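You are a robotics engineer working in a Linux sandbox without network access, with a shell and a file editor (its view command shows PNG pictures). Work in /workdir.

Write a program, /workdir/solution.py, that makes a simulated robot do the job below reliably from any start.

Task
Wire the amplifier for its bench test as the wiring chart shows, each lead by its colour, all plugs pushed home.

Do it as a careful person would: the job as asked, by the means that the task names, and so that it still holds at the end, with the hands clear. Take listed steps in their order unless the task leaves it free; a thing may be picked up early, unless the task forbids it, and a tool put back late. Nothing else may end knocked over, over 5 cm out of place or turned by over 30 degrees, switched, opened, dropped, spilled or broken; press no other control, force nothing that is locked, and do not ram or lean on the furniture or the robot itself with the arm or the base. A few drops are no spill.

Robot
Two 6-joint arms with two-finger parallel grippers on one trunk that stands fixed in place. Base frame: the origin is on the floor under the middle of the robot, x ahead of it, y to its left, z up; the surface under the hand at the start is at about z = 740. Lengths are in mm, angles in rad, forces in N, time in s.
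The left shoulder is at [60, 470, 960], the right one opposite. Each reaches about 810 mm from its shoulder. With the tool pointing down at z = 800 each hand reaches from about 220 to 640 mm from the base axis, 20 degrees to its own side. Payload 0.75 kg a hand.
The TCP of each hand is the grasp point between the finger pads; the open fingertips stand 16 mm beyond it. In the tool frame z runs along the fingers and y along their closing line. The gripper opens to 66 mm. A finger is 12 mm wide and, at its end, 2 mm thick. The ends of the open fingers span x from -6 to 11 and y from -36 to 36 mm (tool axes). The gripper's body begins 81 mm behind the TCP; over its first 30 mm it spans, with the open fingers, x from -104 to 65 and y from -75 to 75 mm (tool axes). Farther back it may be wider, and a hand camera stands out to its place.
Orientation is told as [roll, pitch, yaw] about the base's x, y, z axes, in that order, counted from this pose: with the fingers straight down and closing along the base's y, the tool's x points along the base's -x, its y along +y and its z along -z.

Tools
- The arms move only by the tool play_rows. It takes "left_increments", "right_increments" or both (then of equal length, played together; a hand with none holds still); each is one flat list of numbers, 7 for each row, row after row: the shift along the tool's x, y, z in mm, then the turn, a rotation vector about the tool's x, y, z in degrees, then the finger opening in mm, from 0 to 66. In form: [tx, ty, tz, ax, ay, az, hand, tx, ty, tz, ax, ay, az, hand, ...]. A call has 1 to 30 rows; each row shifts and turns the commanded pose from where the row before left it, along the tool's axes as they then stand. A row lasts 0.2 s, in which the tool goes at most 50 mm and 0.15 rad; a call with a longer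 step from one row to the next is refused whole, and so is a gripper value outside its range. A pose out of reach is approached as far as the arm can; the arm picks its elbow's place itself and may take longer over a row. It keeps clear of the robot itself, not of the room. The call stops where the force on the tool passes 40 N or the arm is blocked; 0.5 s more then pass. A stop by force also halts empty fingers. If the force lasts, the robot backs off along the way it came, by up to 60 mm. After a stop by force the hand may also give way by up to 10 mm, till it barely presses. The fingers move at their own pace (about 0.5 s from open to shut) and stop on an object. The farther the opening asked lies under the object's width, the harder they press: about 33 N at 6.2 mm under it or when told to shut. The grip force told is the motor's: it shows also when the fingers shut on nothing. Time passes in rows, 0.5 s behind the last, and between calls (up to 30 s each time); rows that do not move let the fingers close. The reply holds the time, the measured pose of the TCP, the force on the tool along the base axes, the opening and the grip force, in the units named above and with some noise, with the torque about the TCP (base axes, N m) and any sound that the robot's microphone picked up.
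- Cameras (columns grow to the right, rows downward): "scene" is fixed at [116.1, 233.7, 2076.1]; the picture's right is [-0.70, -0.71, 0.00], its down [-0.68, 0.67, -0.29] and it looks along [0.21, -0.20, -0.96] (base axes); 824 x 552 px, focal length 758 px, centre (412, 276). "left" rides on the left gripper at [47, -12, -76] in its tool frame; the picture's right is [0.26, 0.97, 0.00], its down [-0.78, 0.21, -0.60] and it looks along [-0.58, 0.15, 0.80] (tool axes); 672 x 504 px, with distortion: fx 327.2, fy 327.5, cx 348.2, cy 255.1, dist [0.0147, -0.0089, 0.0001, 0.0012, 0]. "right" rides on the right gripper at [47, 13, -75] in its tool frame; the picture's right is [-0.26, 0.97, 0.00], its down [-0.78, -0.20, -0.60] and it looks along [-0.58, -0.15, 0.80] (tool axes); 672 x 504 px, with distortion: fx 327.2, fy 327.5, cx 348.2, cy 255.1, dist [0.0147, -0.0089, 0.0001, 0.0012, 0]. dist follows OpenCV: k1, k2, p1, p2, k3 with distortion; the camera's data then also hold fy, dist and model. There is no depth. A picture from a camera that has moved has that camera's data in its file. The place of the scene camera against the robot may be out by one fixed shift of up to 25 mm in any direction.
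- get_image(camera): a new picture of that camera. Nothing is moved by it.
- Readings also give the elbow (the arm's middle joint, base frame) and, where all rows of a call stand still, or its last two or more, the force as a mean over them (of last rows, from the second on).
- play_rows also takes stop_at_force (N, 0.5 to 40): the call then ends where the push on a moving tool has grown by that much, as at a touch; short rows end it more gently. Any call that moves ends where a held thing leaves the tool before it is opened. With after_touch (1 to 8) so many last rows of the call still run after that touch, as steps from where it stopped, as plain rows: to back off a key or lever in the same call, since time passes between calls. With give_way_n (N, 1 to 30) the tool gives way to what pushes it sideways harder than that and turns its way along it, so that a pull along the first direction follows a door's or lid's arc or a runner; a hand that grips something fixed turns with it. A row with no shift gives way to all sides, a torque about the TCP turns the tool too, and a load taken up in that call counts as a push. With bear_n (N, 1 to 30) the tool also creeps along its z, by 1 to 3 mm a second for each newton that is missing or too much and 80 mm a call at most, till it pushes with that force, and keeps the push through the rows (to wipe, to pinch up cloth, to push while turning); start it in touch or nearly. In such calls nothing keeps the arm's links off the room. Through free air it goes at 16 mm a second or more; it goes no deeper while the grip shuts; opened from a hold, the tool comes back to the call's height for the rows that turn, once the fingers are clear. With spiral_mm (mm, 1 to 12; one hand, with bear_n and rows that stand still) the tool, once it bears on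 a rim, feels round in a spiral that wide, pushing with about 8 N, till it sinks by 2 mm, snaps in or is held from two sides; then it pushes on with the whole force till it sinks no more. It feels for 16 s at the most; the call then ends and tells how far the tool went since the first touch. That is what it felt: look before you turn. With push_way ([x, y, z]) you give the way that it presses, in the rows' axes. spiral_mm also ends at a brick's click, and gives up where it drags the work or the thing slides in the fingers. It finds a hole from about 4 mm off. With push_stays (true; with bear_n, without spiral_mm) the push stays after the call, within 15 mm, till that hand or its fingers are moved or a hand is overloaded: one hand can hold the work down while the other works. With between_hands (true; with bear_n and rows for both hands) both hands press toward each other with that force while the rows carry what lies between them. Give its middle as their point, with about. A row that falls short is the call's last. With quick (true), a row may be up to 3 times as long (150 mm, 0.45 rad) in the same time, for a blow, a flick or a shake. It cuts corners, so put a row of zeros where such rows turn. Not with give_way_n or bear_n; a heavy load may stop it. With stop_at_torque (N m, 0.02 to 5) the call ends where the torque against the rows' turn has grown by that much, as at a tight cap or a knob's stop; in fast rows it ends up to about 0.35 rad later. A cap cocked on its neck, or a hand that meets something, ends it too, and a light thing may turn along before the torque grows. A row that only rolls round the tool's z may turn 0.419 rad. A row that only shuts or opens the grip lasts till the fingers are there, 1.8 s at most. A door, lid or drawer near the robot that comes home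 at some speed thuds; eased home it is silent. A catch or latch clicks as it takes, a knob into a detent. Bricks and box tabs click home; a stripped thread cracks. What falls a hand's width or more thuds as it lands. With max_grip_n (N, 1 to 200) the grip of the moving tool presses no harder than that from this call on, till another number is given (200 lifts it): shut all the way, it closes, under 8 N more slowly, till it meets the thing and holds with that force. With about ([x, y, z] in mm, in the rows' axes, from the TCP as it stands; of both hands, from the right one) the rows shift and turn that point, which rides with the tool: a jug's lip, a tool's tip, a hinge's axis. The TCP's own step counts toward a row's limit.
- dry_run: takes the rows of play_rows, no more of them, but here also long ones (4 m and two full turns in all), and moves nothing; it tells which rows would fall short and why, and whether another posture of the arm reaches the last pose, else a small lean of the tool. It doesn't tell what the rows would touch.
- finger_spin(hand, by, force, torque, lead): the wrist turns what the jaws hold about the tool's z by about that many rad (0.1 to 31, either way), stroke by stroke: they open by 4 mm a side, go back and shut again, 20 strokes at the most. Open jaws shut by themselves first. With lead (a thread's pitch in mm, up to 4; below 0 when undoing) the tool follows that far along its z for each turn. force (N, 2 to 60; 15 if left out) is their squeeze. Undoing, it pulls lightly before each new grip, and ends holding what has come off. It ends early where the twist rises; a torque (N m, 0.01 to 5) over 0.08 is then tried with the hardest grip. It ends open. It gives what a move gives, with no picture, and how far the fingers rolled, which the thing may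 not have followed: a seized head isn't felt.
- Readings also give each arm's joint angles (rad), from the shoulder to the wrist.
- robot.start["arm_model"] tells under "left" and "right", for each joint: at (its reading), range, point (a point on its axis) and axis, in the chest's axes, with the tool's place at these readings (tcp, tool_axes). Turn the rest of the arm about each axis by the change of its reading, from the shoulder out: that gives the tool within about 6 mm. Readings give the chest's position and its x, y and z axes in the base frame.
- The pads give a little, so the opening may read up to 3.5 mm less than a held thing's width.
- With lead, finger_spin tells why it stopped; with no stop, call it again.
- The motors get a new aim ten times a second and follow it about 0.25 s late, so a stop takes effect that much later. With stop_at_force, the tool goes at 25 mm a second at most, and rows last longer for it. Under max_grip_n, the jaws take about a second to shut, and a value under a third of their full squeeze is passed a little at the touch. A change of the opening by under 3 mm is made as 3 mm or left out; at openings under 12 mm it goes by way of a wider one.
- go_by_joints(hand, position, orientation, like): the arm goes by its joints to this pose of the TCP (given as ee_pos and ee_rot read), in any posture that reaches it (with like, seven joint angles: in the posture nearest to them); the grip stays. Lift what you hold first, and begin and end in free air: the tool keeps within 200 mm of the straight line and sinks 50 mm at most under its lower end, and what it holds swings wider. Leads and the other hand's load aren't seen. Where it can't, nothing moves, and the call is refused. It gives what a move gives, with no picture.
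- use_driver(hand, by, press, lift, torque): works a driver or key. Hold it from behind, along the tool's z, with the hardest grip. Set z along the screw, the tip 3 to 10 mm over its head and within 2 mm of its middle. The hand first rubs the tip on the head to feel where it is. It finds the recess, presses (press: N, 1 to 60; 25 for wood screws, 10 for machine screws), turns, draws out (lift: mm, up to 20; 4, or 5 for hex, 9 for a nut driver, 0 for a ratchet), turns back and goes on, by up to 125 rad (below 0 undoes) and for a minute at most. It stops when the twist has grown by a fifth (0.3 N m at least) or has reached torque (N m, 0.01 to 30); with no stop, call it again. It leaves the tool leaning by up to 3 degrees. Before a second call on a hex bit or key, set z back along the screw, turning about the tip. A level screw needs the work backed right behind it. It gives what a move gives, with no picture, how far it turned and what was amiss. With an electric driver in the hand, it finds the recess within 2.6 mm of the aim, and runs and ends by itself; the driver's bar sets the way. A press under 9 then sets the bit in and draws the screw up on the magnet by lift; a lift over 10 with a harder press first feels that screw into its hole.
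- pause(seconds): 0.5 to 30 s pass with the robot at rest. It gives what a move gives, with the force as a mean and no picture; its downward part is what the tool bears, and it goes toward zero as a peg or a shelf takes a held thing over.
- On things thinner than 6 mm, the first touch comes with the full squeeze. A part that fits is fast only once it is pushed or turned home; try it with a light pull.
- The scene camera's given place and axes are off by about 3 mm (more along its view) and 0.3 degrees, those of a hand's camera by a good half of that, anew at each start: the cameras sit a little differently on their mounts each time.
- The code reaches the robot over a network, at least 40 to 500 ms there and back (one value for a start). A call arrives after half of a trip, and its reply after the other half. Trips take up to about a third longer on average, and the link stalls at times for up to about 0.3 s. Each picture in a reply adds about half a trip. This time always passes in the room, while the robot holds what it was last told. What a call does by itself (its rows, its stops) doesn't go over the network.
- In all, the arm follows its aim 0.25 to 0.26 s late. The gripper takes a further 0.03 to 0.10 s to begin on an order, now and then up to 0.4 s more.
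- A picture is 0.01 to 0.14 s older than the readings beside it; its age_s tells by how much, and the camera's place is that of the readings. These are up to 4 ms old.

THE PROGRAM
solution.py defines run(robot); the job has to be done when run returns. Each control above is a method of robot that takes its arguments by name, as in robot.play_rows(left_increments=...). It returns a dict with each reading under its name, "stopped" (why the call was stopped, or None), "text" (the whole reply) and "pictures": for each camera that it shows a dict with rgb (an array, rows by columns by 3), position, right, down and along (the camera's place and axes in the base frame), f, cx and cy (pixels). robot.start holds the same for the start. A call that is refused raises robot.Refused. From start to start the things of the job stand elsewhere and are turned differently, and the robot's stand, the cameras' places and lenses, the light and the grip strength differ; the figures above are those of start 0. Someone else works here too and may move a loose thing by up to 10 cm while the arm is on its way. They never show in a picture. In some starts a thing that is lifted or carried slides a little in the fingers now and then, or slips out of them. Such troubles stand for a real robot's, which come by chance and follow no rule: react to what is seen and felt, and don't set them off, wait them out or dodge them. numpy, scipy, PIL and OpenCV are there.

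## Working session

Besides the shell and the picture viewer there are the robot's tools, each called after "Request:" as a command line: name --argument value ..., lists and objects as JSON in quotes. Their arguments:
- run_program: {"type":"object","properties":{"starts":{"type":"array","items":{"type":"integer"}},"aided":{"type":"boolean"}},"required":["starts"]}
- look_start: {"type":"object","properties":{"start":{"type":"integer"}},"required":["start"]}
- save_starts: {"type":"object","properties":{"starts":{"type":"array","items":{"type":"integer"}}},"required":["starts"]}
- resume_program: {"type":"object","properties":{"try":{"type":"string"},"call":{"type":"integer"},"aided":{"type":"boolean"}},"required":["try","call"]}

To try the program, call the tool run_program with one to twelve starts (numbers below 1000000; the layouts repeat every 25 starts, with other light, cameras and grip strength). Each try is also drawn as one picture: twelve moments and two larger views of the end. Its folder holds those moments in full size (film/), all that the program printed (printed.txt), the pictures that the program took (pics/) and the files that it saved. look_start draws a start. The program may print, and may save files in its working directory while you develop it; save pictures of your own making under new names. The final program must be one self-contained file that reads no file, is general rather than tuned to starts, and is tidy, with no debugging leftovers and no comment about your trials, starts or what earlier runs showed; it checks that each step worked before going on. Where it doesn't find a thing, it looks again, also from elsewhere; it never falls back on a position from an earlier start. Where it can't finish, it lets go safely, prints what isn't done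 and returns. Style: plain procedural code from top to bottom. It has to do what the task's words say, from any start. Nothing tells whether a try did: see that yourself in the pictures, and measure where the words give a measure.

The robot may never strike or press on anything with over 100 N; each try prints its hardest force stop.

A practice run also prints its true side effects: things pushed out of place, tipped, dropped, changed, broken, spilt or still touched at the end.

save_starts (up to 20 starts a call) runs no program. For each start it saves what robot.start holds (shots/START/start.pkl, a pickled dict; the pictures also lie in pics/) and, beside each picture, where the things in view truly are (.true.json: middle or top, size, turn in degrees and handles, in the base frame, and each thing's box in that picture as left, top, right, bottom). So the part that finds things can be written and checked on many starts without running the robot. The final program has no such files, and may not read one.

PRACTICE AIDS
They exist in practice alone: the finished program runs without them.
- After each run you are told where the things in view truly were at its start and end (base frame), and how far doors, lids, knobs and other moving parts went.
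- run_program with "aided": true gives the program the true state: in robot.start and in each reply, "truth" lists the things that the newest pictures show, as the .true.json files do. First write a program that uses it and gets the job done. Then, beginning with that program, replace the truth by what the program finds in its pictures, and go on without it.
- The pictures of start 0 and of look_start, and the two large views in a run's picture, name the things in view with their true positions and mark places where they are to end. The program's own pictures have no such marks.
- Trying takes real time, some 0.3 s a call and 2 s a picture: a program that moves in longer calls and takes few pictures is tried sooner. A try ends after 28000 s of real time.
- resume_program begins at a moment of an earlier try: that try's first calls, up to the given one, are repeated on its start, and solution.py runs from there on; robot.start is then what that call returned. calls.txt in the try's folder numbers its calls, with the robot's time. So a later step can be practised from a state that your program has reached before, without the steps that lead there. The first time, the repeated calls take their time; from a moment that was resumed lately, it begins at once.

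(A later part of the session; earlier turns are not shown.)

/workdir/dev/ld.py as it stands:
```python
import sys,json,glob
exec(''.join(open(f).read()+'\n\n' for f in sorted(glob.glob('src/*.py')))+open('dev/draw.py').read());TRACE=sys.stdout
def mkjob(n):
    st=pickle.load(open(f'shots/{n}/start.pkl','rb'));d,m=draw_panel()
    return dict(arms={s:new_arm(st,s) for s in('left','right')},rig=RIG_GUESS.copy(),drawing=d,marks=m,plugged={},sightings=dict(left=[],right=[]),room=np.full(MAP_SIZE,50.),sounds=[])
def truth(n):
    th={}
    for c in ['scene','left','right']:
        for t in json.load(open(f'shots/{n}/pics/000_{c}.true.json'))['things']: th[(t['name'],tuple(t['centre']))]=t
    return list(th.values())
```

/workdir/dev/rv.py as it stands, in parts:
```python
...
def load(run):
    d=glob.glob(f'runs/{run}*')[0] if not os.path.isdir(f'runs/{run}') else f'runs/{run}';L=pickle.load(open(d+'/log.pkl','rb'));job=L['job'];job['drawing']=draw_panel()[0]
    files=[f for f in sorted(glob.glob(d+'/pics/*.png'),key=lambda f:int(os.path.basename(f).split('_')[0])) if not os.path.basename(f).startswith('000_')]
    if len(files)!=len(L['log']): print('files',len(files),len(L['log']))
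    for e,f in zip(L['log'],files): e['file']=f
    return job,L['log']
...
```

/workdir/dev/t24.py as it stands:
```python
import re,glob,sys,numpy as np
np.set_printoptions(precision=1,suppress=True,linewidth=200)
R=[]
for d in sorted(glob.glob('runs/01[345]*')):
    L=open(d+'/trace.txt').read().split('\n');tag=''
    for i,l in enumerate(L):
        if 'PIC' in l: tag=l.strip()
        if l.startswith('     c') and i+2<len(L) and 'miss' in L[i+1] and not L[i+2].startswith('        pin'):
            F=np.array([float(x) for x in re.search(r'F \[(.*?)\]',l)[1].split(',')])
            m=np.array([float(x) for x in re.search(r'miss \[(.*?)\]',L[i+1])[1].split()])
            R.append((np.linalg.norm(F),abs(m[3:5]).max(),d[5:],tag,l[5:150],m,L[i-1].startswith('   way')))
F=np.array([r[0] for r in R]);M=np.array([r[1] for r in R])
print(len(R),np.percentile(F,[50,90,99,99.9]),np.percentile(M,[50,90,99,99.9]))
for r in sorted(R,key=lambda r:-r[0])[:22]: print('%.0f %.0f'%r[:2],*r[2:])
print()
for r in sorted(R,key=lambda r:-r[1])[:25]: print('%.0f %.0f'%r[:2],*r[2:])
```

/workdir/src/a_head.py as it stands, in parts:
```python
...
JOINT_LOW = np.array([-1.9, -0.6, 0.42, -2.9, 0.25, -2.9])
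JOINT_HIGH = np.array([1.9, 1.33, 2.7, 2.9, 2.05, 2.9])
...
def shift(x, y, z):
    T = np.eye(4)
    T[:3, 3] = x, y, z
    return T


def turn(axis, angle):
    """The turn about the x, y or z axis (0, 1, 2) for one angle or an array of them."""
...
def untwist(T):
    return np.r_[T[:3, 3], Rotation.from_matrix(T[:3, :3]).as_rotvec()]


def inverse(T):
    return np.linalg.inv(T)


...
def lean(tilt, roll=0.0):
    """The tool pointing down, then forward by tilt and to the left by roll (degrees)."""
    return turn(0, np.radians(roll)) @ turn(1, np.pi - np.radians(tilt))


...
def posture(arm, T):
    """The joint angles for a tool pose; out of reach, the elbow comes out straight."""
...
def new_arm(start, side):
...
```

```bash
cd /workdir && grep -n "c38[0-9] \|c39[0-9] \|c40[0-9] \|c41[0-9] \|c42[0-5] " runs/015_start23/trace.txt | head -1; awk '/c385 /,/c425 /' runs/015_start23/trace.txt | grep -v "miss\|tips\|marks" | cut -c1-210 | sed 's/array//g'
```

```text
1297:     c380 l t=645 [524.7 111.9 788.6] q [ -77  103  105   44   79 -103] lag [  8  -8 -15   4   2   5] F [-16.1, 12.8, 4.4] gap 11.9  
     c385 l t=651 [530.  112.7 788.9] q [ -76  104  102   42   80 -100] lag [ 35 -55  -6  32 -13 -10] F [-4.1, -10.1, -7.2] gap 11.9 snap 
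        pin [13.3  0.2  0.1] [0.2 0.5 0.6] 19.0
     c386 l t=652 [530.  112.5 789.2] q [ -76  104  102   43   79 -100] lag [  5 -45  -1   4  -4   0] F [6.5, -9.3, -4.7] gap 11.9  
        pin [13.3 -0.   0.5] [ 0.3  0.1 -0.1] 2.0
   HOME tester B
     c387 l t=653 [531.5 114.1 789.2] q [ -76  104  103   43   79 -100] lag [  3 -45  -4  -4   0   1] F [6.4, -6.5, -3.3] gap 21.9  
     c388 l t=655 [507.7 113.1 834.4] q [ -79   91  111   42   86 -101] lag [ -5 -57   8   0   4  -3] F [10.8, -9.5, -4.1] gap 21.9  
   way 0 straight 11
     c389 l t=658 [ 289.   401.5 1003.9] q [-30 -32 206   0 120   7] lag [  3 -28  -1  -8  15   3] F [8.2, -3.9, 0.7] gap 21.9  
   way 0 straight 5
     c390 r t=660 [ 251.7 -239.8  982.1] q [ 94  -2 188 -12 121  97] lag [ -3  -2 -13   4   3  -4] F [-4.0, -6.7, -1.8] gap 65.9  
   PIC 77 scan
   found blue [([367.6, -15.1, 744.8, -88.2])]
== direct blue CH3 6.95 ('right', {'tilt': 15, 'along': 20, 'roll': 10, 'flip': 0, 'height': 1.0, 'opening': 20.7}, 'crowd 2.99')
== relay 5.02 ('right', {'tilt': -10, 'along': 25, 'roll': 12, 'flip': 0, 'height': 1.0, 'opening': 20.7}, ([360. , -90. , 744.8, -58.2]), 'crowd 1.94')
   way 0 straight 13
     c391 r t=667 [355.7 -21.  808.3] q [101  87 125 -12  81 259] lag [  1  -7 -14  -1   1   2] F [-4.8, -9.7, 2.4] gap 20.5  
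   PIC 78 hover blue
   hover [ 2.5 -1.2 -0.6 -6.6  2.6  0.8]
   crowding 1.30 more -0.64
     c392 r t=668 [357.1 -22.7 789.1] q [ 99  89 130  -8  71 255] lag [ -7  -7   0   7  -5 -11] F [0.7, 2.7, 3.1] gap 20.5  
     c393 r t=669 [361.2 -18.3 775.9] q [ 99  93 127  -8  68 254] lag [ -6  -7 -11   7  -3  -8] F [-3.6, -5.6, 2.7] gap 20.5  
   off [ 0.4  1.4 -0.5]
   PIC 79 near blue
   near [-1.   0.4  0.4 -0.7  0.2 -0. ] agree 0.97 [366.7 -16.7 745.3] [-1.4 -0.9]
     c394 r t=671 [362.  -17.4 768. ] q [ 99  95 127  -8  67 254] lag [ -6  -4 -16   8  -3  -9] F [-5.1, -7.3, 2.5] gap 20.5  
     c395 r t=672 [363.2 -15.5 761.8] q [ 99  97 125  -8  67 254] lag [ -6  -6 -15   9  -4 -10] F [-6.2, -7.5, 3.6] gap 20.5  
     c396 r t=673 [363.9 -14.6 758.5] q [ 99  98 125  -8  66 254] lag [ -7  -5 -15   9  -6 -10] F [-6.2, -8.8, 3.8] gap 20.5  
   off [-0.5  0.  -0.4]
     c397 r t=674 [364.9 -13.7 758.6] q [ 99  98 125  -8  66 254] lag [ -5  -5 -15   5   2  -8] F [-6.6, -8.6, 2.4] gap 12.4  
   crossed
     c398 r t=677 [353.1   8.2 802.5] q [103  94 113  -8  84 258] lag [  8 -46  -6  10   5  -2] F [9.7, 10.0, -5.5] gap 12.4  
   way 0 straight 6
     c399 r t=679 [361.3 -88.6 821.4] q [ 86  68 157  15  62 176] lag [ -6 -29  24   7  27 -30] F [23.5, 28.6, -7.1] gap 12.4  
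     c400 r t=681 [358.2 -87.4 787.3] q [ 86  76 156  17  57 174] lag [  4   7  10  -2  18 -19] F [9.4, 10.4, 1.7] gap 12.4  
     c401 r t=682 [358.8 -82.5 769.6] q [ 87  81 154  16  55 173] lag [ -1   2   2  -3  22 -14] F [3.2, 3.6, 2.0] gap 12.4  
     c402 r t=683 [360.  -84.3 763.3] q [ 87  82 154  17  54 172] lag [-5  6 15 -9 24 -5] F [11.2, 17.1, 4.2] gap 12.4  
   off [ 2.1  6.8 -2.8]
     c403 r t=685 [357.9 -86.9 759.5] q [ 87  83 154  17  54 171] lag [ -4   1  10 -11  21   0] F [5.3, 9.6, 2.7] gap 24.0  
     c404 r t=687 [358.8 -95.6 816. ] q [ 85  68 159  16  61 173] lag [ -3 -30  20  -6  36  -9] F [19.9, 26.1, -7.0] gap 25.4  
   way 0 straight 9
     c405 r t=689 [362.4 -99.2 874. ] q [ 89  60 146  -5  89 149] lag [0 0 0 0 0 0] F [13.2, 11.5, -5.2] gap 65.9  stopped in row 6 (right hand): the force on the tool passed its limit at 46 N (the readings are
!! setback stopped in row 6 (right hand): the force on the tool passed its limit at 46 N (the readings are from after the stop); the commanded pose is now the measured one
     c406 r t=690 [ 363.8 -101.   872.9] q [ 89  61 146  -5  89 149] lag [  3 -15   6   2  17 -12] F [11.2, 13.4, -4.1] gap 65.9  
   way 0 straight 5
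     c407 r t=691 [ 369.8 -102.3  882.6] q [ 90  61 142 -11  95 141] lag [0 0 0 0 0 0] F [13.1, 14.0, -6.3] gap 65.9  stopped in row 3 (right hand): the force on the tool passed its limit at 55 N (the readings 
!! setback stopped in row 3 (right hand): the force on the tool passed its limit at 55 N (the readings are from after the stop); the commanded pose is now the measured one
     c408 r t=692 [ 371.3 -103.5  880.4] q [ 90  61 142 -12  95 142] lag [  3 -18   7   1  19 -13] F [10.4, 10.6, -6.7] gap 65.9  
   way 0 straight 4
     c409 r t=694 [ 373.3 -103.1  886.3] q [ 91  62 140 -16  99 136] lag [0 0 0 0 0 0] F [12.6, 12.6, -7.0] gap 65.9  stopped in row 3 (right hand): the force on the tool passed its limit at 58 N (the readings 
!! setback stopped in row 3 (right hand): the force on the tool passed its limit at 58 N (the readings are from after the stop); the commanded pose is now the measured one
     c410 r t=695 [ 373.  -103.8  882.6] q [ 91  62 140 -16  98 137] lag [  0 -20   6  -1  18 -13] F [13.1, 14.2, -5.8] gap 65.9  
   way 0 straight 4
     c411 r t=696 [ 374.2 -102.8  887.8] q [ 92  62 138 -19 101 134] lag [0 0 0 0 0 0] F [12.5, 14.2, -6.2] gap 65.9  stopped in row 3 (right hand): the force on the tool passed its limit at 52 N (the readings 
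!! setback stopped in row 3 (right hand): the force on the tool passed its limit at 52 N (the readings are from after the stop); the commanded pose is now the measured one
     c412 r t=698 [ 375.  -103.9  885.8] q [ 92  63 138 -18 101 134] lag [  3 -17   7  -3  18 -11] F [11.4, 12.7, -6.2] gap 65.9  
   way 0 straight 3
     c413 r t=699 [ 375.2 -103.7  889.9] q [ 93  63 137 -21 103 130] lag [0 0 0 0 0 0] F [14.2, 14.9, -8.0] gap 66.2  stopped in row 3 (right hand): the force on the tool passed its limit at 61 N (the readings 
!! setback stopped in row 3 (right hand): the force on the tool passed its limit at 61 N (the readings are from after the stop); the commanded pose is now the measured one
     c414 r t=700 [ 376.4 -104.5  888.3] q [ 92  63 137 -21 103 130] lag [  3 -16   7  -3  20 -15] F [12.2, 13.1, -4.6] gap 65.9  
   way 0 straight 3
     c415 r t=701 [ 365.1 -106.1  892.1] q [ 94  62 138 -21 107 126] lag [0 0 0 0 0 0] F [-3.0, -2.8, 0.9] gap 65.6 pop stopped in row 3 (right hand): the force on the tool passed its limit at 42 N (the reading
!! setback stopped in row 3 (right hand): the force on the tool passed its limit at 42 N (the readings are from after the stop); the commanded pose is now the measured one
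     c416 r t=702 [ 363.8 -111.2  888.7] q [ 94  62 138 -21 108 126] lag [  2 -16   1  -1   4  -6] F [2.8, 2.6, -0.1] gap 65.6  
   way 0 straight 9
     c417 r t=705 [ 283.  -400.4  997. ] q [ 29 -31 207   2 124  -9] lag [-14 -21   2   6   4 -14] F [6.8, 3.6, 1.4] gap 65.6  
     c418 l t=706 [ 285.1  402.5 1003.8] q [-29 -33 206   0 121   7] lag [  0 -21  -9  -2   3   1] F [6.2, 0.1, -1.1] gap 21.9  
   way 0 straight 9
     c419 l t=708 [488.9 160.  873.9] q [-74  71 134  42  81 -98] lag [ 2 -9 -6 -1 -3  5] F [-8.2, 8.5, 1.0] gap 65.9  
   PIC 80 inspect tester A
   in socket tester B [-0.6 -0.3 -0.5] agree 0.94
   in socket tester A [0. 0. 0.] agree 0.00
   in socket tester REF [-0.4 -0.3 -0.5] agree 0.99
   way 0 straight 5
     c420 l t=711 [479.2 213.5 871. ] q [-55  55 161  -4  54  10] lag [  6 -43   1 -14  -2  17] F [10.7, -6.8, -2.8] gap 65.9  
   PIC 81 inspect tester A
   in socket tester A [0. 0. 0.] agree 0.00
   way 0 straight 10
     c421 l t=714 [478.8 115.2 872.2] q [ -86   94   91   46  127 -160] lag [ -3   0 -25  -3  10  -1] F [-9.3, 11.9, 0.0] gap 65.9  
   PIC 82 inspect tester A
   in socket tester A [0. 0. 0.] agree 0.00
   way 0 straight 10
     c422 l t=718 [ 289.8  400.6 1005.8] q [-29 -31 205   0 121   8] lag [  4 -22  -1  -7   7   3] F [7.3, -3.8, 1.4] gap 65.9  
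   way 0 straight 5
     c423 r t=720 [ 246.7 -243.3  975. ] q [ 95  -1 190 -11 123  97] lag [ -3  -4 -16  -5   1  -3] F [-3.2, -6.3, -2.1] gap 65.6  
   PIC 83 scan
   found red []
   way 0 straight 3
     c424 r t=722 [ 348.3 -245.4  979.2] q [ 75  14 174 -20 111  81] lag [ -6   7 -27  -2   3  -4] F [-6.6, -4.5, -1.0] gap 65.6  
   PIC 84 scan
   found red []
   way 0 straight 4
     c425 r t=724 [318.4 -99.9 957.4] q [103  48 136 -19 123 107] lag [ -4   3 -30   8  10  -5] F [-5.0, -9.2, -2.3] gap 65.6  
```

```bash
cd /workdir && grep "^30 -80\|^10 -80\|^20 -110\|^20 -50" runs/016_start22/printed.txt | wc -l; grep "robot's body" runs/016_start22/printed.txt | head -2; grep -c "robot's body" runs/016_start22/printed.txt; python3 -c "
import pickle
st=pickle.load(open('shots/0/start.pkl','rb'))
print(st.keys()); print(st['text'][:3000])"
```

```text
64
30 -80 220 -60 [-125.   91.  144.  -26.   28.   38.] [ 135.5  241.3 1148.5] [202.7  38.3 938. ] left hand would fall short: row 1 (row 1: the arm would meet the robot's body; short by 40.0 mm and 0.017 rad; no clear posture reaches the last pose 
30 -80 220 -100 [-128.  100.  124.  -16.   38.   25.] [ 134.5  223.2 1124.5] [202.7  -1.7 938. ] left hand would fall short: row 1 (row 1: the arm would meet the robot's body; short by 45.0 mm and 0.017 rad; no clear posture reaches the last pose 
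23
dict_keys(['stopped', 'text', 'clock', 'left_ee_pos', 'left_ee_rot', 'left_contact_force', 'left_ft_torque', 'left_finger_gap', 'left_grip_force', 'left_joint angles', 'left_elbow', 'right_ee_pos', 'right_ee_rot', 'right_contact_force', 'right_ft_torque', 'right_finger_gap', 'right_grip_force', 'right_joint angles', 'right_elbow', 'chest position', 'chest axes', 'pictures', 'arm_model'])
clock: 0.0
left_ee_pos: [330.4, 126.6, 1000.5]
left_ee_rot: [0.01, 0.007, 0.0]
left_contact_force: [0.2, 0.3, -0.1]
left_ft_torque: [0.03, 0.0, 0.02]
left_finger_gap: 66.0
left_grip_force: 0.0
left_joint angles: [0.904, 0.284, 0.0, 1.389, 0.0, 1.482, 0.902]
left_elbow: [147.0, 359.1, 1231.1]
right_ee_pos: [318.2, -156.8, 1093.2]
right_ee_rot: [-0.006, 0.005, 0.0]
right_contact_force: [0.5, -1.0, -0.8]
right_ft_torque: [-0.02, 0.02, 0.05]
right_finger_gap: 66.0
right_grip_force: 0.0
right_joint angles: [0.881, 0.176, 0.0, 1.232, 0.002, 1.74, 0.88]
right_elbow: [131.1, -383.9, 1245.0]
chest position: [0.0, 0.1, 960.1]
chest axes: [[1.0, 0.0, 0.0], [0.0, 1.0, 0.0], [0.0, 0.0, 1.0]]
```

```bash
cd /workdir && python3 dev/rv.py 015_start23 77,78,79,80 0; ls runs/015_start23 runs/015_start23/film
```

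```text
runs/015_start23:
calls.txt
film
film.png
log.pkl
pics
printed.txt
solution.py
trace.txt

runs/015_start23/film:
00_0s.png
01_38s.png
02_73s.png
03_107s.png
04_159s.png
05_223s.png
06_316s.png
07_440s.png
08_607s.png
09_708s.png
10_827s.png
11_958s.png
```

View /workdir/v/a.png

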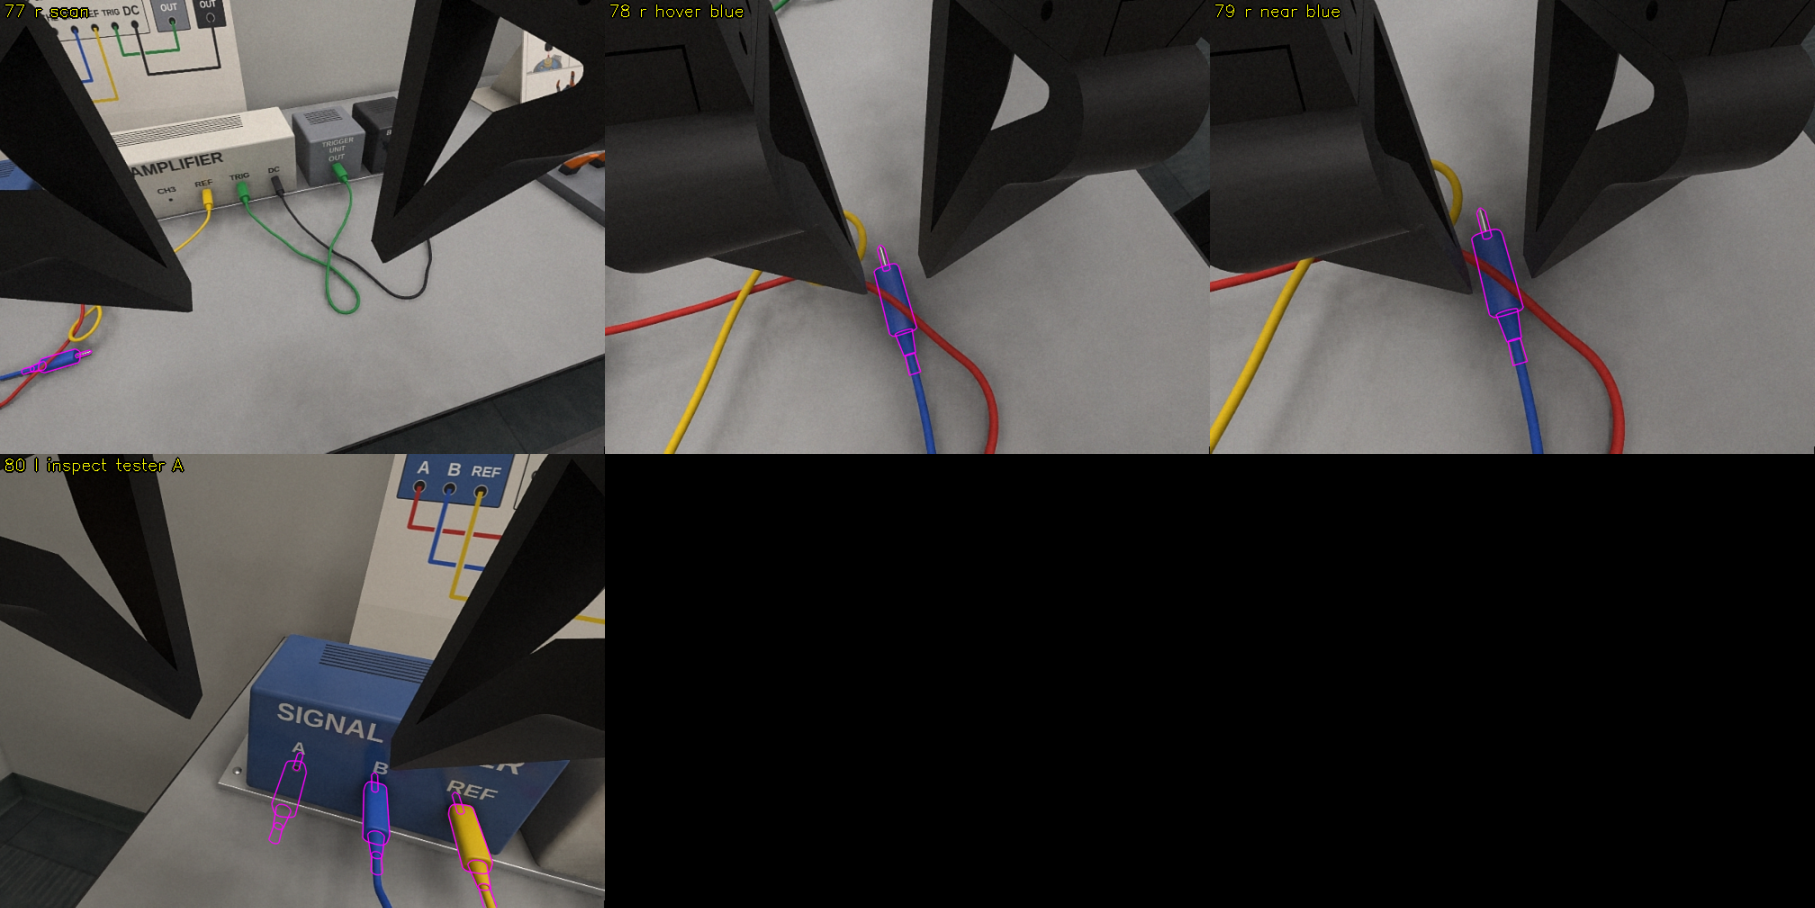

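```bash
cd /workdir && python3 dev/t24.py | cut -c1-230 && cat > dev/exp17.py <<'EOF'
def run(robot):
    job = {"robot": robot, "arms": {side: new_arm(robot.start, side) for side in ("left", "right")}, "sounds": []}
    out = []
    for side, ys in (("left", (320, 240, 160, 80, 0, -80)), ("right", (-400, -320, -240, -160, -80, 0))):
        arm = job["arms"][side]
        for y in ys:
            for z in (760,):
                for yaw, tilt, roll in ((0, 0, 0), (0, 25, 0), (-45, 20, 0), (45, 20, 0), (-90, 20, 0), (90, 20, 0), (-90, 0, 0), (90, 0, 0), (-90, 15, -20), (90, 15, 20), (-135, 15, 0), (135, 15, 0)):
                    A = shift(320, y, z) @ turn(2, np.radians(yaw)) @ lean(tilt, roll)
                    q = posture(arm, A)
                    if (q < JOINT_LOW).any() or (q > JOINT_HIGH).any():
                        continue
                    B = shift(-220, 0, 0) @ A
                    rows = []
                    for a, b in ((arm["aim"], A), (A, B)):
                        s = untwist(inverse(a) @ b)
                        rows += [*s[:3], *np.degrees(s[3:]), 24]
                    try:
                        t = robot.dry_run(**{side + "_increments": [float(v) for v in rows]})["text"]
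                    except robot.Refused as e:
                        t = "REFUSED " + str(e)
                    out.append((side, y, z, yaw, tilt, roll, t))
                    print(side, y, z, yaw, tilt, roll, t[:260])
    pickle.dump(out, open("exp.pkl", "wb"))
EOF
cat src/a_head.py dev/exp17.py > solution.py
```

```text
5686 [10.5 15.2 18.9 21.7] [ 4.9  9.7 16.  29.6]
38 30 015_start23 PIC 79 near blue c399 r t=679 [361.3 -88.6 821.4] q [ 86  68 157  15  62 176] lag [ -6 -29  24   7  27 -30] F [23.5, 28.6, -7.1] gap 12.4   [ -1.4   2.8  27.7  -1.3  30.5 -21.2] True
34 23 015_start23 PIC 79 near blue c404 r t=687 [358.8 -95.6 816. ] q [ 85  68 159  16  61 173] lag [ -3 -30  20  -6  36  -9] F [19.9, 26.1, -7.0] gap 25.4   [ 3.2 -0.7  9.3 -2.4 23.  -5. ] False
24 4 015_start17 PIC 77 near black c350 r t=656 [ 396.4 -307.5  765.3] q [  41   78  161    9   97 -190] lag [  6  16   7   5 -11  -3] F [5.5, 0.4, 23.3] gap 21.8   [-1.1 17.7  0.3  2.7 -4.  -3. ] False
24 1 015_start17 PIC 77 near black c351 r t=657 [ 396.5 -307.4  765.2] q [  40   78  161   10   97 -190] lag [ 7 20  6  3 -9  2] F [-2.1, -1.5, 23.4] gap 21.4   [-0.3 18.2 -1.   0.3 -1.3  2.6] False
23 5 015_start33 PIC 42 hover blue c168 r t=282 [425.5 -86.8 779.4] q [ 87 123  65 -17 147 263] lag [ -3 -52   7   1 -10   5] F [14.5, 17.4, -4.3] gap 23.6   [  3.6 -23.6   9.   -0.7  -4.8   4.4] False
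23 6 014_start5 PIC 68 near blue c295 l t=519 [478.3 -49.1 766.1] q [-86 131  58 -12  85  65] lag [ -3  -4 -20  -1   1   1] F [-14.6, 17.0, 3.6] gap 21.9   [ 1.5 -1.   4.1  2.1 -6.   1.1] False
21 2 015_start22 PIC 65 near yellow c305 l t=570 [ 298.4 -139.9  759.3] q [-117  125   75  -18   71   33] lag [ -9  68 -94   5  10 -12] F [-8.3, 18.3, 6.7] gap 23.8   [  0.9  14.2 -25.6   1.6  -1.3  -3.6] False
21 4 014_start5 PIC 67 hover blue c293 l t=517 [476.4 -43.3 777.7] q [-85 125  65 -12  83  66] lag [ -5  -7 -17   2   2  -8] F [-13.7, 16.0, 1.9] gap 21.9   [ 0.4 -2.3  4.3 -2.3 -4.5 -0.1] False
21 7 014_start14 PIC 78 inspect tester A c414 l t=635 [490.3  20.4 874.1] q [ -91  109   64   36  115 -107] lag [ -1 -13  -3   6  -4  -8] F [-12.6, 16.9, -1.3] gap 65.9   [-6.3 -8.1 20.   6.8 -4.3 -9.1] True
21 11 013_start3 PIC 41 close CH3 c152 l t=236 [507.5 -27.7 782.3] q [-84 117  87   0  45 -93] lag [ -2 -54   2  -3 -12   2] F [14.2, -14.4, -6.0] gap 11.9   [  3.   -3.7  -4.2 -11.2 -10.1  12.3] False
21 4 015_start33 PIC 41 scan c167 r t=281 [429.8 -79.1 806.8] q [ 87 124  53 -18 158 263] lag [ -6  -7 -14   1   3  -3] F [-13.7, -15.9, 0.9] gap 23.6   [ 4.6  0.3 -7.2 -2.6  3.5 -7.2] True
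21 1 014_start5 PIC 68 near blue c296 l t=520 [478.6 -48.7 761.3] q [-86 132  57 -11  85  65] lag [ -3   1 -35   3   7  -3] F [-13.6, 15.5, 3.3] gap 21.9   [  0.9   5.1 -11.7   0.1   1.2  -3.1] False
21 14 015_start23 PIC 79 near blue c402 r t=683 [360.  -84.3 763.3] q [ 87  82 154  17  54 172] lag [-5  6 15 -9 24 -5] F [11.2, 17.1, 4.2] gap 12.4   [ 1.4  4.1  6.5 -7.2 13.9 10.9] False
21 7 014_start5 PIC 68 near blue c298 l t=524 [465.  -28.2 800.3] q [-85 114  80 -12  81  66] lag [  1 -46 -13  -2   6   6] F [13.2, -15.7, -3.2] gap 12.4   [  2.3 -15.2  -5.9   0.7   7.4   5.3] False
21 9 014_start6 PIC 84 inspect tester A c404 r t=680 [490.  -27.1 873.1] q [ 93 107  68 -43 115 103] lag [  4 -12   1 -11  -7  13] F [-12.6, -16.4, -0.6] gap 66.0   [ 2.6 -4.2  6.9 -9.3 -8.8  7.3] True
21 13 014_start16 PIC 43 scan c179 r t=361 [ 429.8 -123.8  808.2] q [ 84 115  73 -19 155 266] lag [ -2   2 -27  -3  13   4] F [-14.0, -15.1, 1.6] gap 23.9   [  1.6   4.9 -13.8  -5.3  12.9   1.5] True
21 11 015_start17 PIC 77 near black c349 r t=654 [ 396.3 -307.7  765.3] q [  40   78  161    9   98 -190] lag [  7  10  10   4 -16  -2] F [4.4, 1.0, 20.1] gap 21.8   [ -0.4  15.2   4.2   2.4 -10.8  -2.9] False
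21 5 013_start12 PIC 27 near red c80 l t=154 [484.9  24.1 761.5] q [-86 129  57  18 115  91] lag [  4  -9 -12   3   0   1] F [-14.0, 14.9, 2.4] gap 20.8   [-1.4  1.8 -3.8  5.4  3.3 -3.2] False
21 11 014_start16 PIC 84 inspect tester A c431 l t=790 [491.1  17.2 873.3] q [ -90  110   62   35  120 -109] lag [  1   0 -34  -1  10   5] F [-13.3, 15.6, -0.5] gap 66.1   [ -0.7   3.  -11.   -3.   10.6   4. ] True
20 7 014_start5 PIC 68 near blue c294 l t=518 [476.9 -45.5 771.2] q [-86 128  62 -11  83  64] lag [ -3   1 -32  -1  12   0] F [-13.0, 15.6, 2.8] gap 21.9   [  1.7   6.6 -13.   -4.    6.7   7.2] False
20 9 015_start17 PIC 62 scan c284 r t=530 [341.6 -44.1 803.6] q [107 120  65 -22 161 266] lag [ -1  -2 -24  -3  15   4] F [-10.1, -17.5, 1.4] gap 24.2   [-4.  -1.6 -7.3 -2.3  9.4 -7.6] True
20 9 015_start26 PIC 22 near red c48 l t=120 [392.4 -16.  786.8] q [-88 119  74 -35 112 138] lag [  1 -57   6  -1  -6   0] F [12.1, -15.1, -5.1] gap 11.9   [  0.8 -43.3   5.4  -0.3  -9.4  -4.6] False

6 55 015_start22 PIC 62 near yellow c295 l t=550 [ 297.6  407.2 1025.5] q [-25 -30 197  -1 131   8] lag [-46 -12  33  12 -57 -50] F [1.0, -0.8, -5.6] gap 34.8   [-44.5  15.9  70.8   9.8 -55.2 -48.3] True
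9 50 015_start22 PIC 68 scan c331 l t=613 [ 298.8  407.1 1022.2] q [-26 -29 198   0 130   6] lag [-48  -5  43  14 -55 -52] F [8.7, -3.2, 1.9] gap 65.9   [-36.3   5.1  68.4  -1.9 -49.6 -29.9] True
9 39 015_start22 PIC 77 inspect tester A c380 l t=712 [ 297.4  403.9 1017.1] q [-27 -29 199  -1 129   6] lag [-44  -6  47  10 -55 -43] F [8.5, -2.7, 2.7] gap 65.9   [-24.7  -0.2  55.9   1.3 -38.9 -26.2] True
7 36 015_start22 PIC 67 close tester REF c330 l t=609 [376.   57.1 975. ] q [-88  68  98 -10 137  68] lag [-17 -11 -11   5 -35  -9] F [-0.2, 1.0, -6.7] gap 65.9   [ -4.7  -4.4  56.2  -2.6 -35.9   2.5] True
38 30 015_start23 PIC 79 near blue c399 r t=679 [361.3 -88.6 821.4] q [ 86  68 157  15  62 176] lag [ -6 -29  24   7  27 -30] F [23.5, 28.6, -7.1] gap 12.4   [ -1.4   2.8  27.7  -1.3  30.5 -21.2] True
10 30 014_start7 PIC 67 near black c317 r t=539 [ 306.2 -242.5  761.6] q [  54   55  220  131   33 -212] lag [  3  -6 -16 -31  -1  33] F [-6.1, -4.6, 5.9] gap 23.7   [  0.4  -4.3  -1.3 -30.3  -1.3  33.6] False
8 29 014_start14 PIC 62 near black c311 r t=481 [ 273.4 -217.   767.9] q [  67   52  221  119   34 -202] lag [ -4   5  -6  39  -3 -48] F [-3.7, -5.1, 5.0] gap 23.7   [ -0.1   1.1   3.6  29.3   0.6 -34.8] False
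18 26 013_start12 PIC 110 inspect tester A c547 l t=887 [489.2  17.7 869.5] q [ -93  110   63   42  119 -110] lag [ -1  21 -60   5  20   5] F [-9.8, 14.7, 0.0] gap 65.9   [  5.3  22.4 -49.5  -0.5  26.4  13.4] True
10 23 014_start13 PIC 9 survey c15 r t=42 [ 417.5 -277.9  844.2] q [ 57  41 196 -47  49  99] lag [-11 -36  -6  20   5 -31] F [7.9, 6.1, -3.1] gap 66.0   [ -9.7 -12.9  -6.2  23.3  11.  -34.5] True
34 23 015_start23 PIC 79 near blue c404 r t=687 [358.8 -95.6 816. ] q [ 85  68 159  16  61 173] lag [ -3 -30  20  -6  36  -9] F [19.9, 26.1, -7.0] gap 25.4   [ 3.2 -0.7  9.3 -2.4 23.  -5. ] False
13 23 015_start24 PIC 56 close tester B c255 l t=446 [251.4  43.7 977.2] q [-119   55  117   12  138 -122] lag [ -4   0 -27  -4  14  -4] F [-4.6, 11.1, -3.8] gap 66.1   [ -3.8  12.9 -29.9  -5.   22.8   3. ] True
11 22 014_start14 PIC 62 near black c315 r t=485 [ 276.9 -234.1  811.4] q [  61   35  224   89   43 -176] lag [ -7 -32  10  25   1 -30] F [5.8, 5.8, -6.7] gap 11.8   [  1.8   4.5  10.1  22.    0.4 -19.5] False
8 22 013_start3 PIC 64 near black c288 r t=426 [ 307.  -158.9  768.3] q [  79   63  193   63   36 -118] lag [  4   0  -6  30 -13 -29] F [-4.5, -5.2, 4.5] gap 24.1   [  2.7   0.3   3.8  21.6  -9.4 -17.7] False
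7 21 014_start7 PIC 64 close battery OUT c312 r t=528 [ 250.3 -238.3  987.7] q [ 94  -2 186  -9 121  95] lag [  2 -28  -2   3 -12   1] F [0.1, -0.8, -7.4] gap 65.5   [  0.8   5.6  21.3  -6.5 -21.3   8. ] True
13 21 014_start11 PIC 13 scan c20 l t=58 [248.1  42.3 979.6] q [-119   53  119    9  138 -118] lag [  1  14 -48  -1  20  -1] F [-4.0, 12.0, -4.3] gap 65.9   [  2.4  17.2 -28.2  -1.2  21.1   0. ] True
13 21 014_start11 PIC 34 scan c125 r t=250 [ 432.3 -153.8  809. ] q [  56   83  135   44   95 -172] lag [  6   1 -32   1  13   4] F [-10.4, -7.2, 1.2] gap 21.8   [ 13.7   6.5 -19.8  -4.   21.   13.6] True
8 21 015_start26 PIC 78 close REF c399 r t=706 [ 288.2 -400.9 1010.8] q [ 29 -32 204  -2 124  -2] lag [ -5 -17   7   8  -7  -5] F [6.7, 3.3, 1.9] gap 21.8   [ -3.1  29.1  13.9   5.7 -20.7  -2.8] True
10 20 014_start8 PIC 50 near green c209 r t=335 [ 479.1 -255.1  768.7] q [  42   75  168   38   38 -133] lag [ -6  -2 -10  28 -10 -29] F [-8.2, -2.5, 4.1] gap 23.1   [ -1.9  -2.6   6.8  20.2  -5.1 -22.1] False
16 20 015_start26 PIC 20 scan c41 l t=110 [397.2 -14.6 802.5] q [-85 114  81 -42 107 146] lag [  0   3 -30   0  11   8] F [-10.2, 12.0, 2.2] gap 23.9   [  4.1   7.9 -26.8  -3.2  20.1   6.5] True
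4 20 014_start14 PIC 60 scan c308 r t=477 [ 272.3 -237.1  809.1] q [  61   34  226   95   42 -182] lag [-10   8   3  20  -3 -28] F [1.4, 0.9, 3.6] gap 23.7   [ -3.3  10.1  -4.6  19.8   6.9 -27.4] True
11 20 015_start24 PIC 34 near black c116 r t=213 [ 346.7 -161.5  810. ] q [ 79  56 185  28  42 -81] lag [ -7 -31   1  12  -2 -10] F [5.6, 7.0, -6.1] gap 12.1   [ -6.2   4.4  -0.5  19.8  -3.9 -18.9] False
18 20 014_start5 PIC 74 scan c338 r t=595 [419.9 -85.2 808.9] q [ 90 119  65 -20 156 251] lag [  2  12 -46  -3  22   5] F [-11.4, -13.4, 1.2] gap 22.7   [  0.   12.9 -29.5  -7.2  19.6  -1.8] True
10 20 014_start8 PIC 51 held trigger OUT c215 r t=345 [ 470.8 -333.4  791.5] q [ 47  65 177 -65  54  92] lag [ -9  -5 -18  15  -1 -16] F [-8.1, -3.8, 3.5] gap 14.4   [ -5.7  -3.9  -0.1  19.5   2.  -20.7] False
7 19 014_start11 PIC 62 near blue c282 r t=524 [360.7 -78.4 804.8] q [ 99 107  90 -18 145 255] lag [  4 -45 -28   4  15  -2] F [-1.6, -3.5, -5.9] gap 11.8   [ -1.4  -4.1 -18.2   2.3  19.3   2.3] False
10 19 015_start15 PIC 44 near green c166 r t=302 [ 515.1 -328.6  757.3] q [  20   79  172   98   33 -143] lag [  5  -5 -14 -23  -1  22] F [-7.8, -2.3, 5.1] gap 25.8   [  1.4  -2.8  -0.5 -19.3   3.4  17.4] False
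```

Request:
run_program --starts '[22]' --aided true

```text
start 22: the program ran to its end; ended at 36 s after 114 calls; force stops 0; side effects: none; picture: runs/017_start22/film.png
truly, at the start (base frame, mm): red lead middle [442.0, 79.0, 743.0]; red plug middle [473.0, -56.0, 746.0], turned 18.0 degrees; red plug middle [435.0, -59.0, 747.0], turned -51.0 degrees; blue lead middle [438.0, -88.0, 743.0]; blue plug middle [475.0, -221.0, 746.0], turned 171.0 degrees; blue plug middle [437.0, -226.0, 746.0], turned 17.0 degrees; yellow lead middle [252.0, -18.0, 743.0]; yellow plug middle [293.0, -150.0, 746.0], turned 19.0 degrees; yellow plug middle [256.0, -156.0, 746.0], turned 20.0 degrees; green lead middle [496.0, -463.0, 743.0]; green plug middle [471.0, -319.0, 747.0], turned 24.0 degrees; green plug middle [435.0, -330.0, 747.0], turned -169.0 degrees; black lead middle [407.0, -374.0, 743.0]; black plug middle [374.0, -242.0, 746.0], turned 32.0 degrees; black plug middle [339.0, -256.0, 746.0], turned -168.0 degrees
truly, at the end (base frame, mm): red lead middle [442.0, 79.0, 743.0]; red plug middle [473.0, -56.0, 746.0], turned 18.0 degrees; red plug middle [435.0, -59.0, 747.0], turned -51.0 degrees; blue lead middle [438.0, -88.0, 743.0]; blue plug middle [475.0, -221.0, 746.0], turned 171.0 degrees; blue plug middle [437.0, -226.0, 746.0], turned 17.0 degrees; yellow lead middle [252.0, -18.0, 743.0]; yellow plug middle [293.0, -150.0, 746.0], turned 19.0 degrees; yellow plug middle [256.0, -156.0, 746.0], turned 20.0 degrees; green lead middle [496.0, -463.0, 743.0]; green plug middle [471.0, -319.0, 747.0], turned 24.0 degrees; green plug middle [435.0, -330.0, 747.0], turned -169.0 degrees; black lead middle [407.0, -374.0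, 743.0]; black plug middle [374.0, -242.0, 746.0], turned 32.0 degrees; black plug middle [339.0, -256.0, 746.0], turned -168.0 degrees
ow 2 (row 2: the arm would meet the robot's body; short by 136.0 mm and 0.0 rad; no clear posture reaches the last pose from here)
right -80 760 90 0 0 right hand would fall short: row 2 (row 2: the arm would meet the robot's body; short by 136.0 mm and 0.0 rad; no clear posture reaches the last pose from here)
right -80 760 -90 15 -20 right hand would fall short: row 2 (row 2: the arm would meet the robot's body; short by 119.0 mm and 0.0 rad; no clear posture reaches the last pose from here)
right -80 760 90 15 20 right hand would fall short: row 2 (row 2: the arm would meet the robot's body; short by 121.0 mm and 0.0 rad; no clear posture reaches the last pose from here)
right -80 760 135 15 0 right hand would fall short: row 2 (row 2: the arm would meet the robot's body; short by 125.0 mm and 0.0 rad; no clear posture reaches the last pose from here)
right 0 760 0 0 0 right hand would fall short: row 1, 2 (row 1: the arm would meet the other arm; short by 74.0 mm and 0.0 rad; no clear posture reaches the last pose from here)
right 0 760 0 25 0 right hand would fall short: row 2 (row 2: the arm would meet the robot's body; short by 168.0 mm and 0.0 rad; no clear posture reaches the last pose from here)
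right 0 760 -45 20 0 right hand would fall short: row 1, 2 (row 1: the arm would meet the other arm; short by 181.0 mm and 0.349 rad; no clear posture reaches the last pose from here)
right 0 760 45 20 0 right hand would fall short: row 2 (row 2: the arm would meet the robot's body; short by 156.0 mm and 0.0 rad; no clear posture reaches the last pose from here)
right 0 760 90 20 0 right hand would fall short: row 2 (row 2: the arm would meet the robot's body; short by 150.0 mm and 0.0 rad; no clear posture reaches the last pose from here)
right 0 760 -90 0 0 right hand would fall short: row 1, 2 (row 1: the arm would meet the other arm; short by 118.0 mm and 0.419 rad; no clear posture reaches the last pose from here)
right 0 760 90 0 0 right hand would fall short: row 1, 2 (row 1: the arm would meet the other arm; short by 122.0 mm and 0.419 rad; no clear posture reaches the last pose from here)
right 0 760 90 15 20 right hand would fall short: row 2 (row 2: the arm would meet the robot's body; short by 121.0 mm and 0.0 rad; no clear posture reaches the last pose from here)
right 0 760 135 15 0 right hand would fall short: row 2 (row 2: the arm would meet the robot's body; short by 125.0 mm and 0.0 rad; no clear posture reaches the last pose from here)
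```

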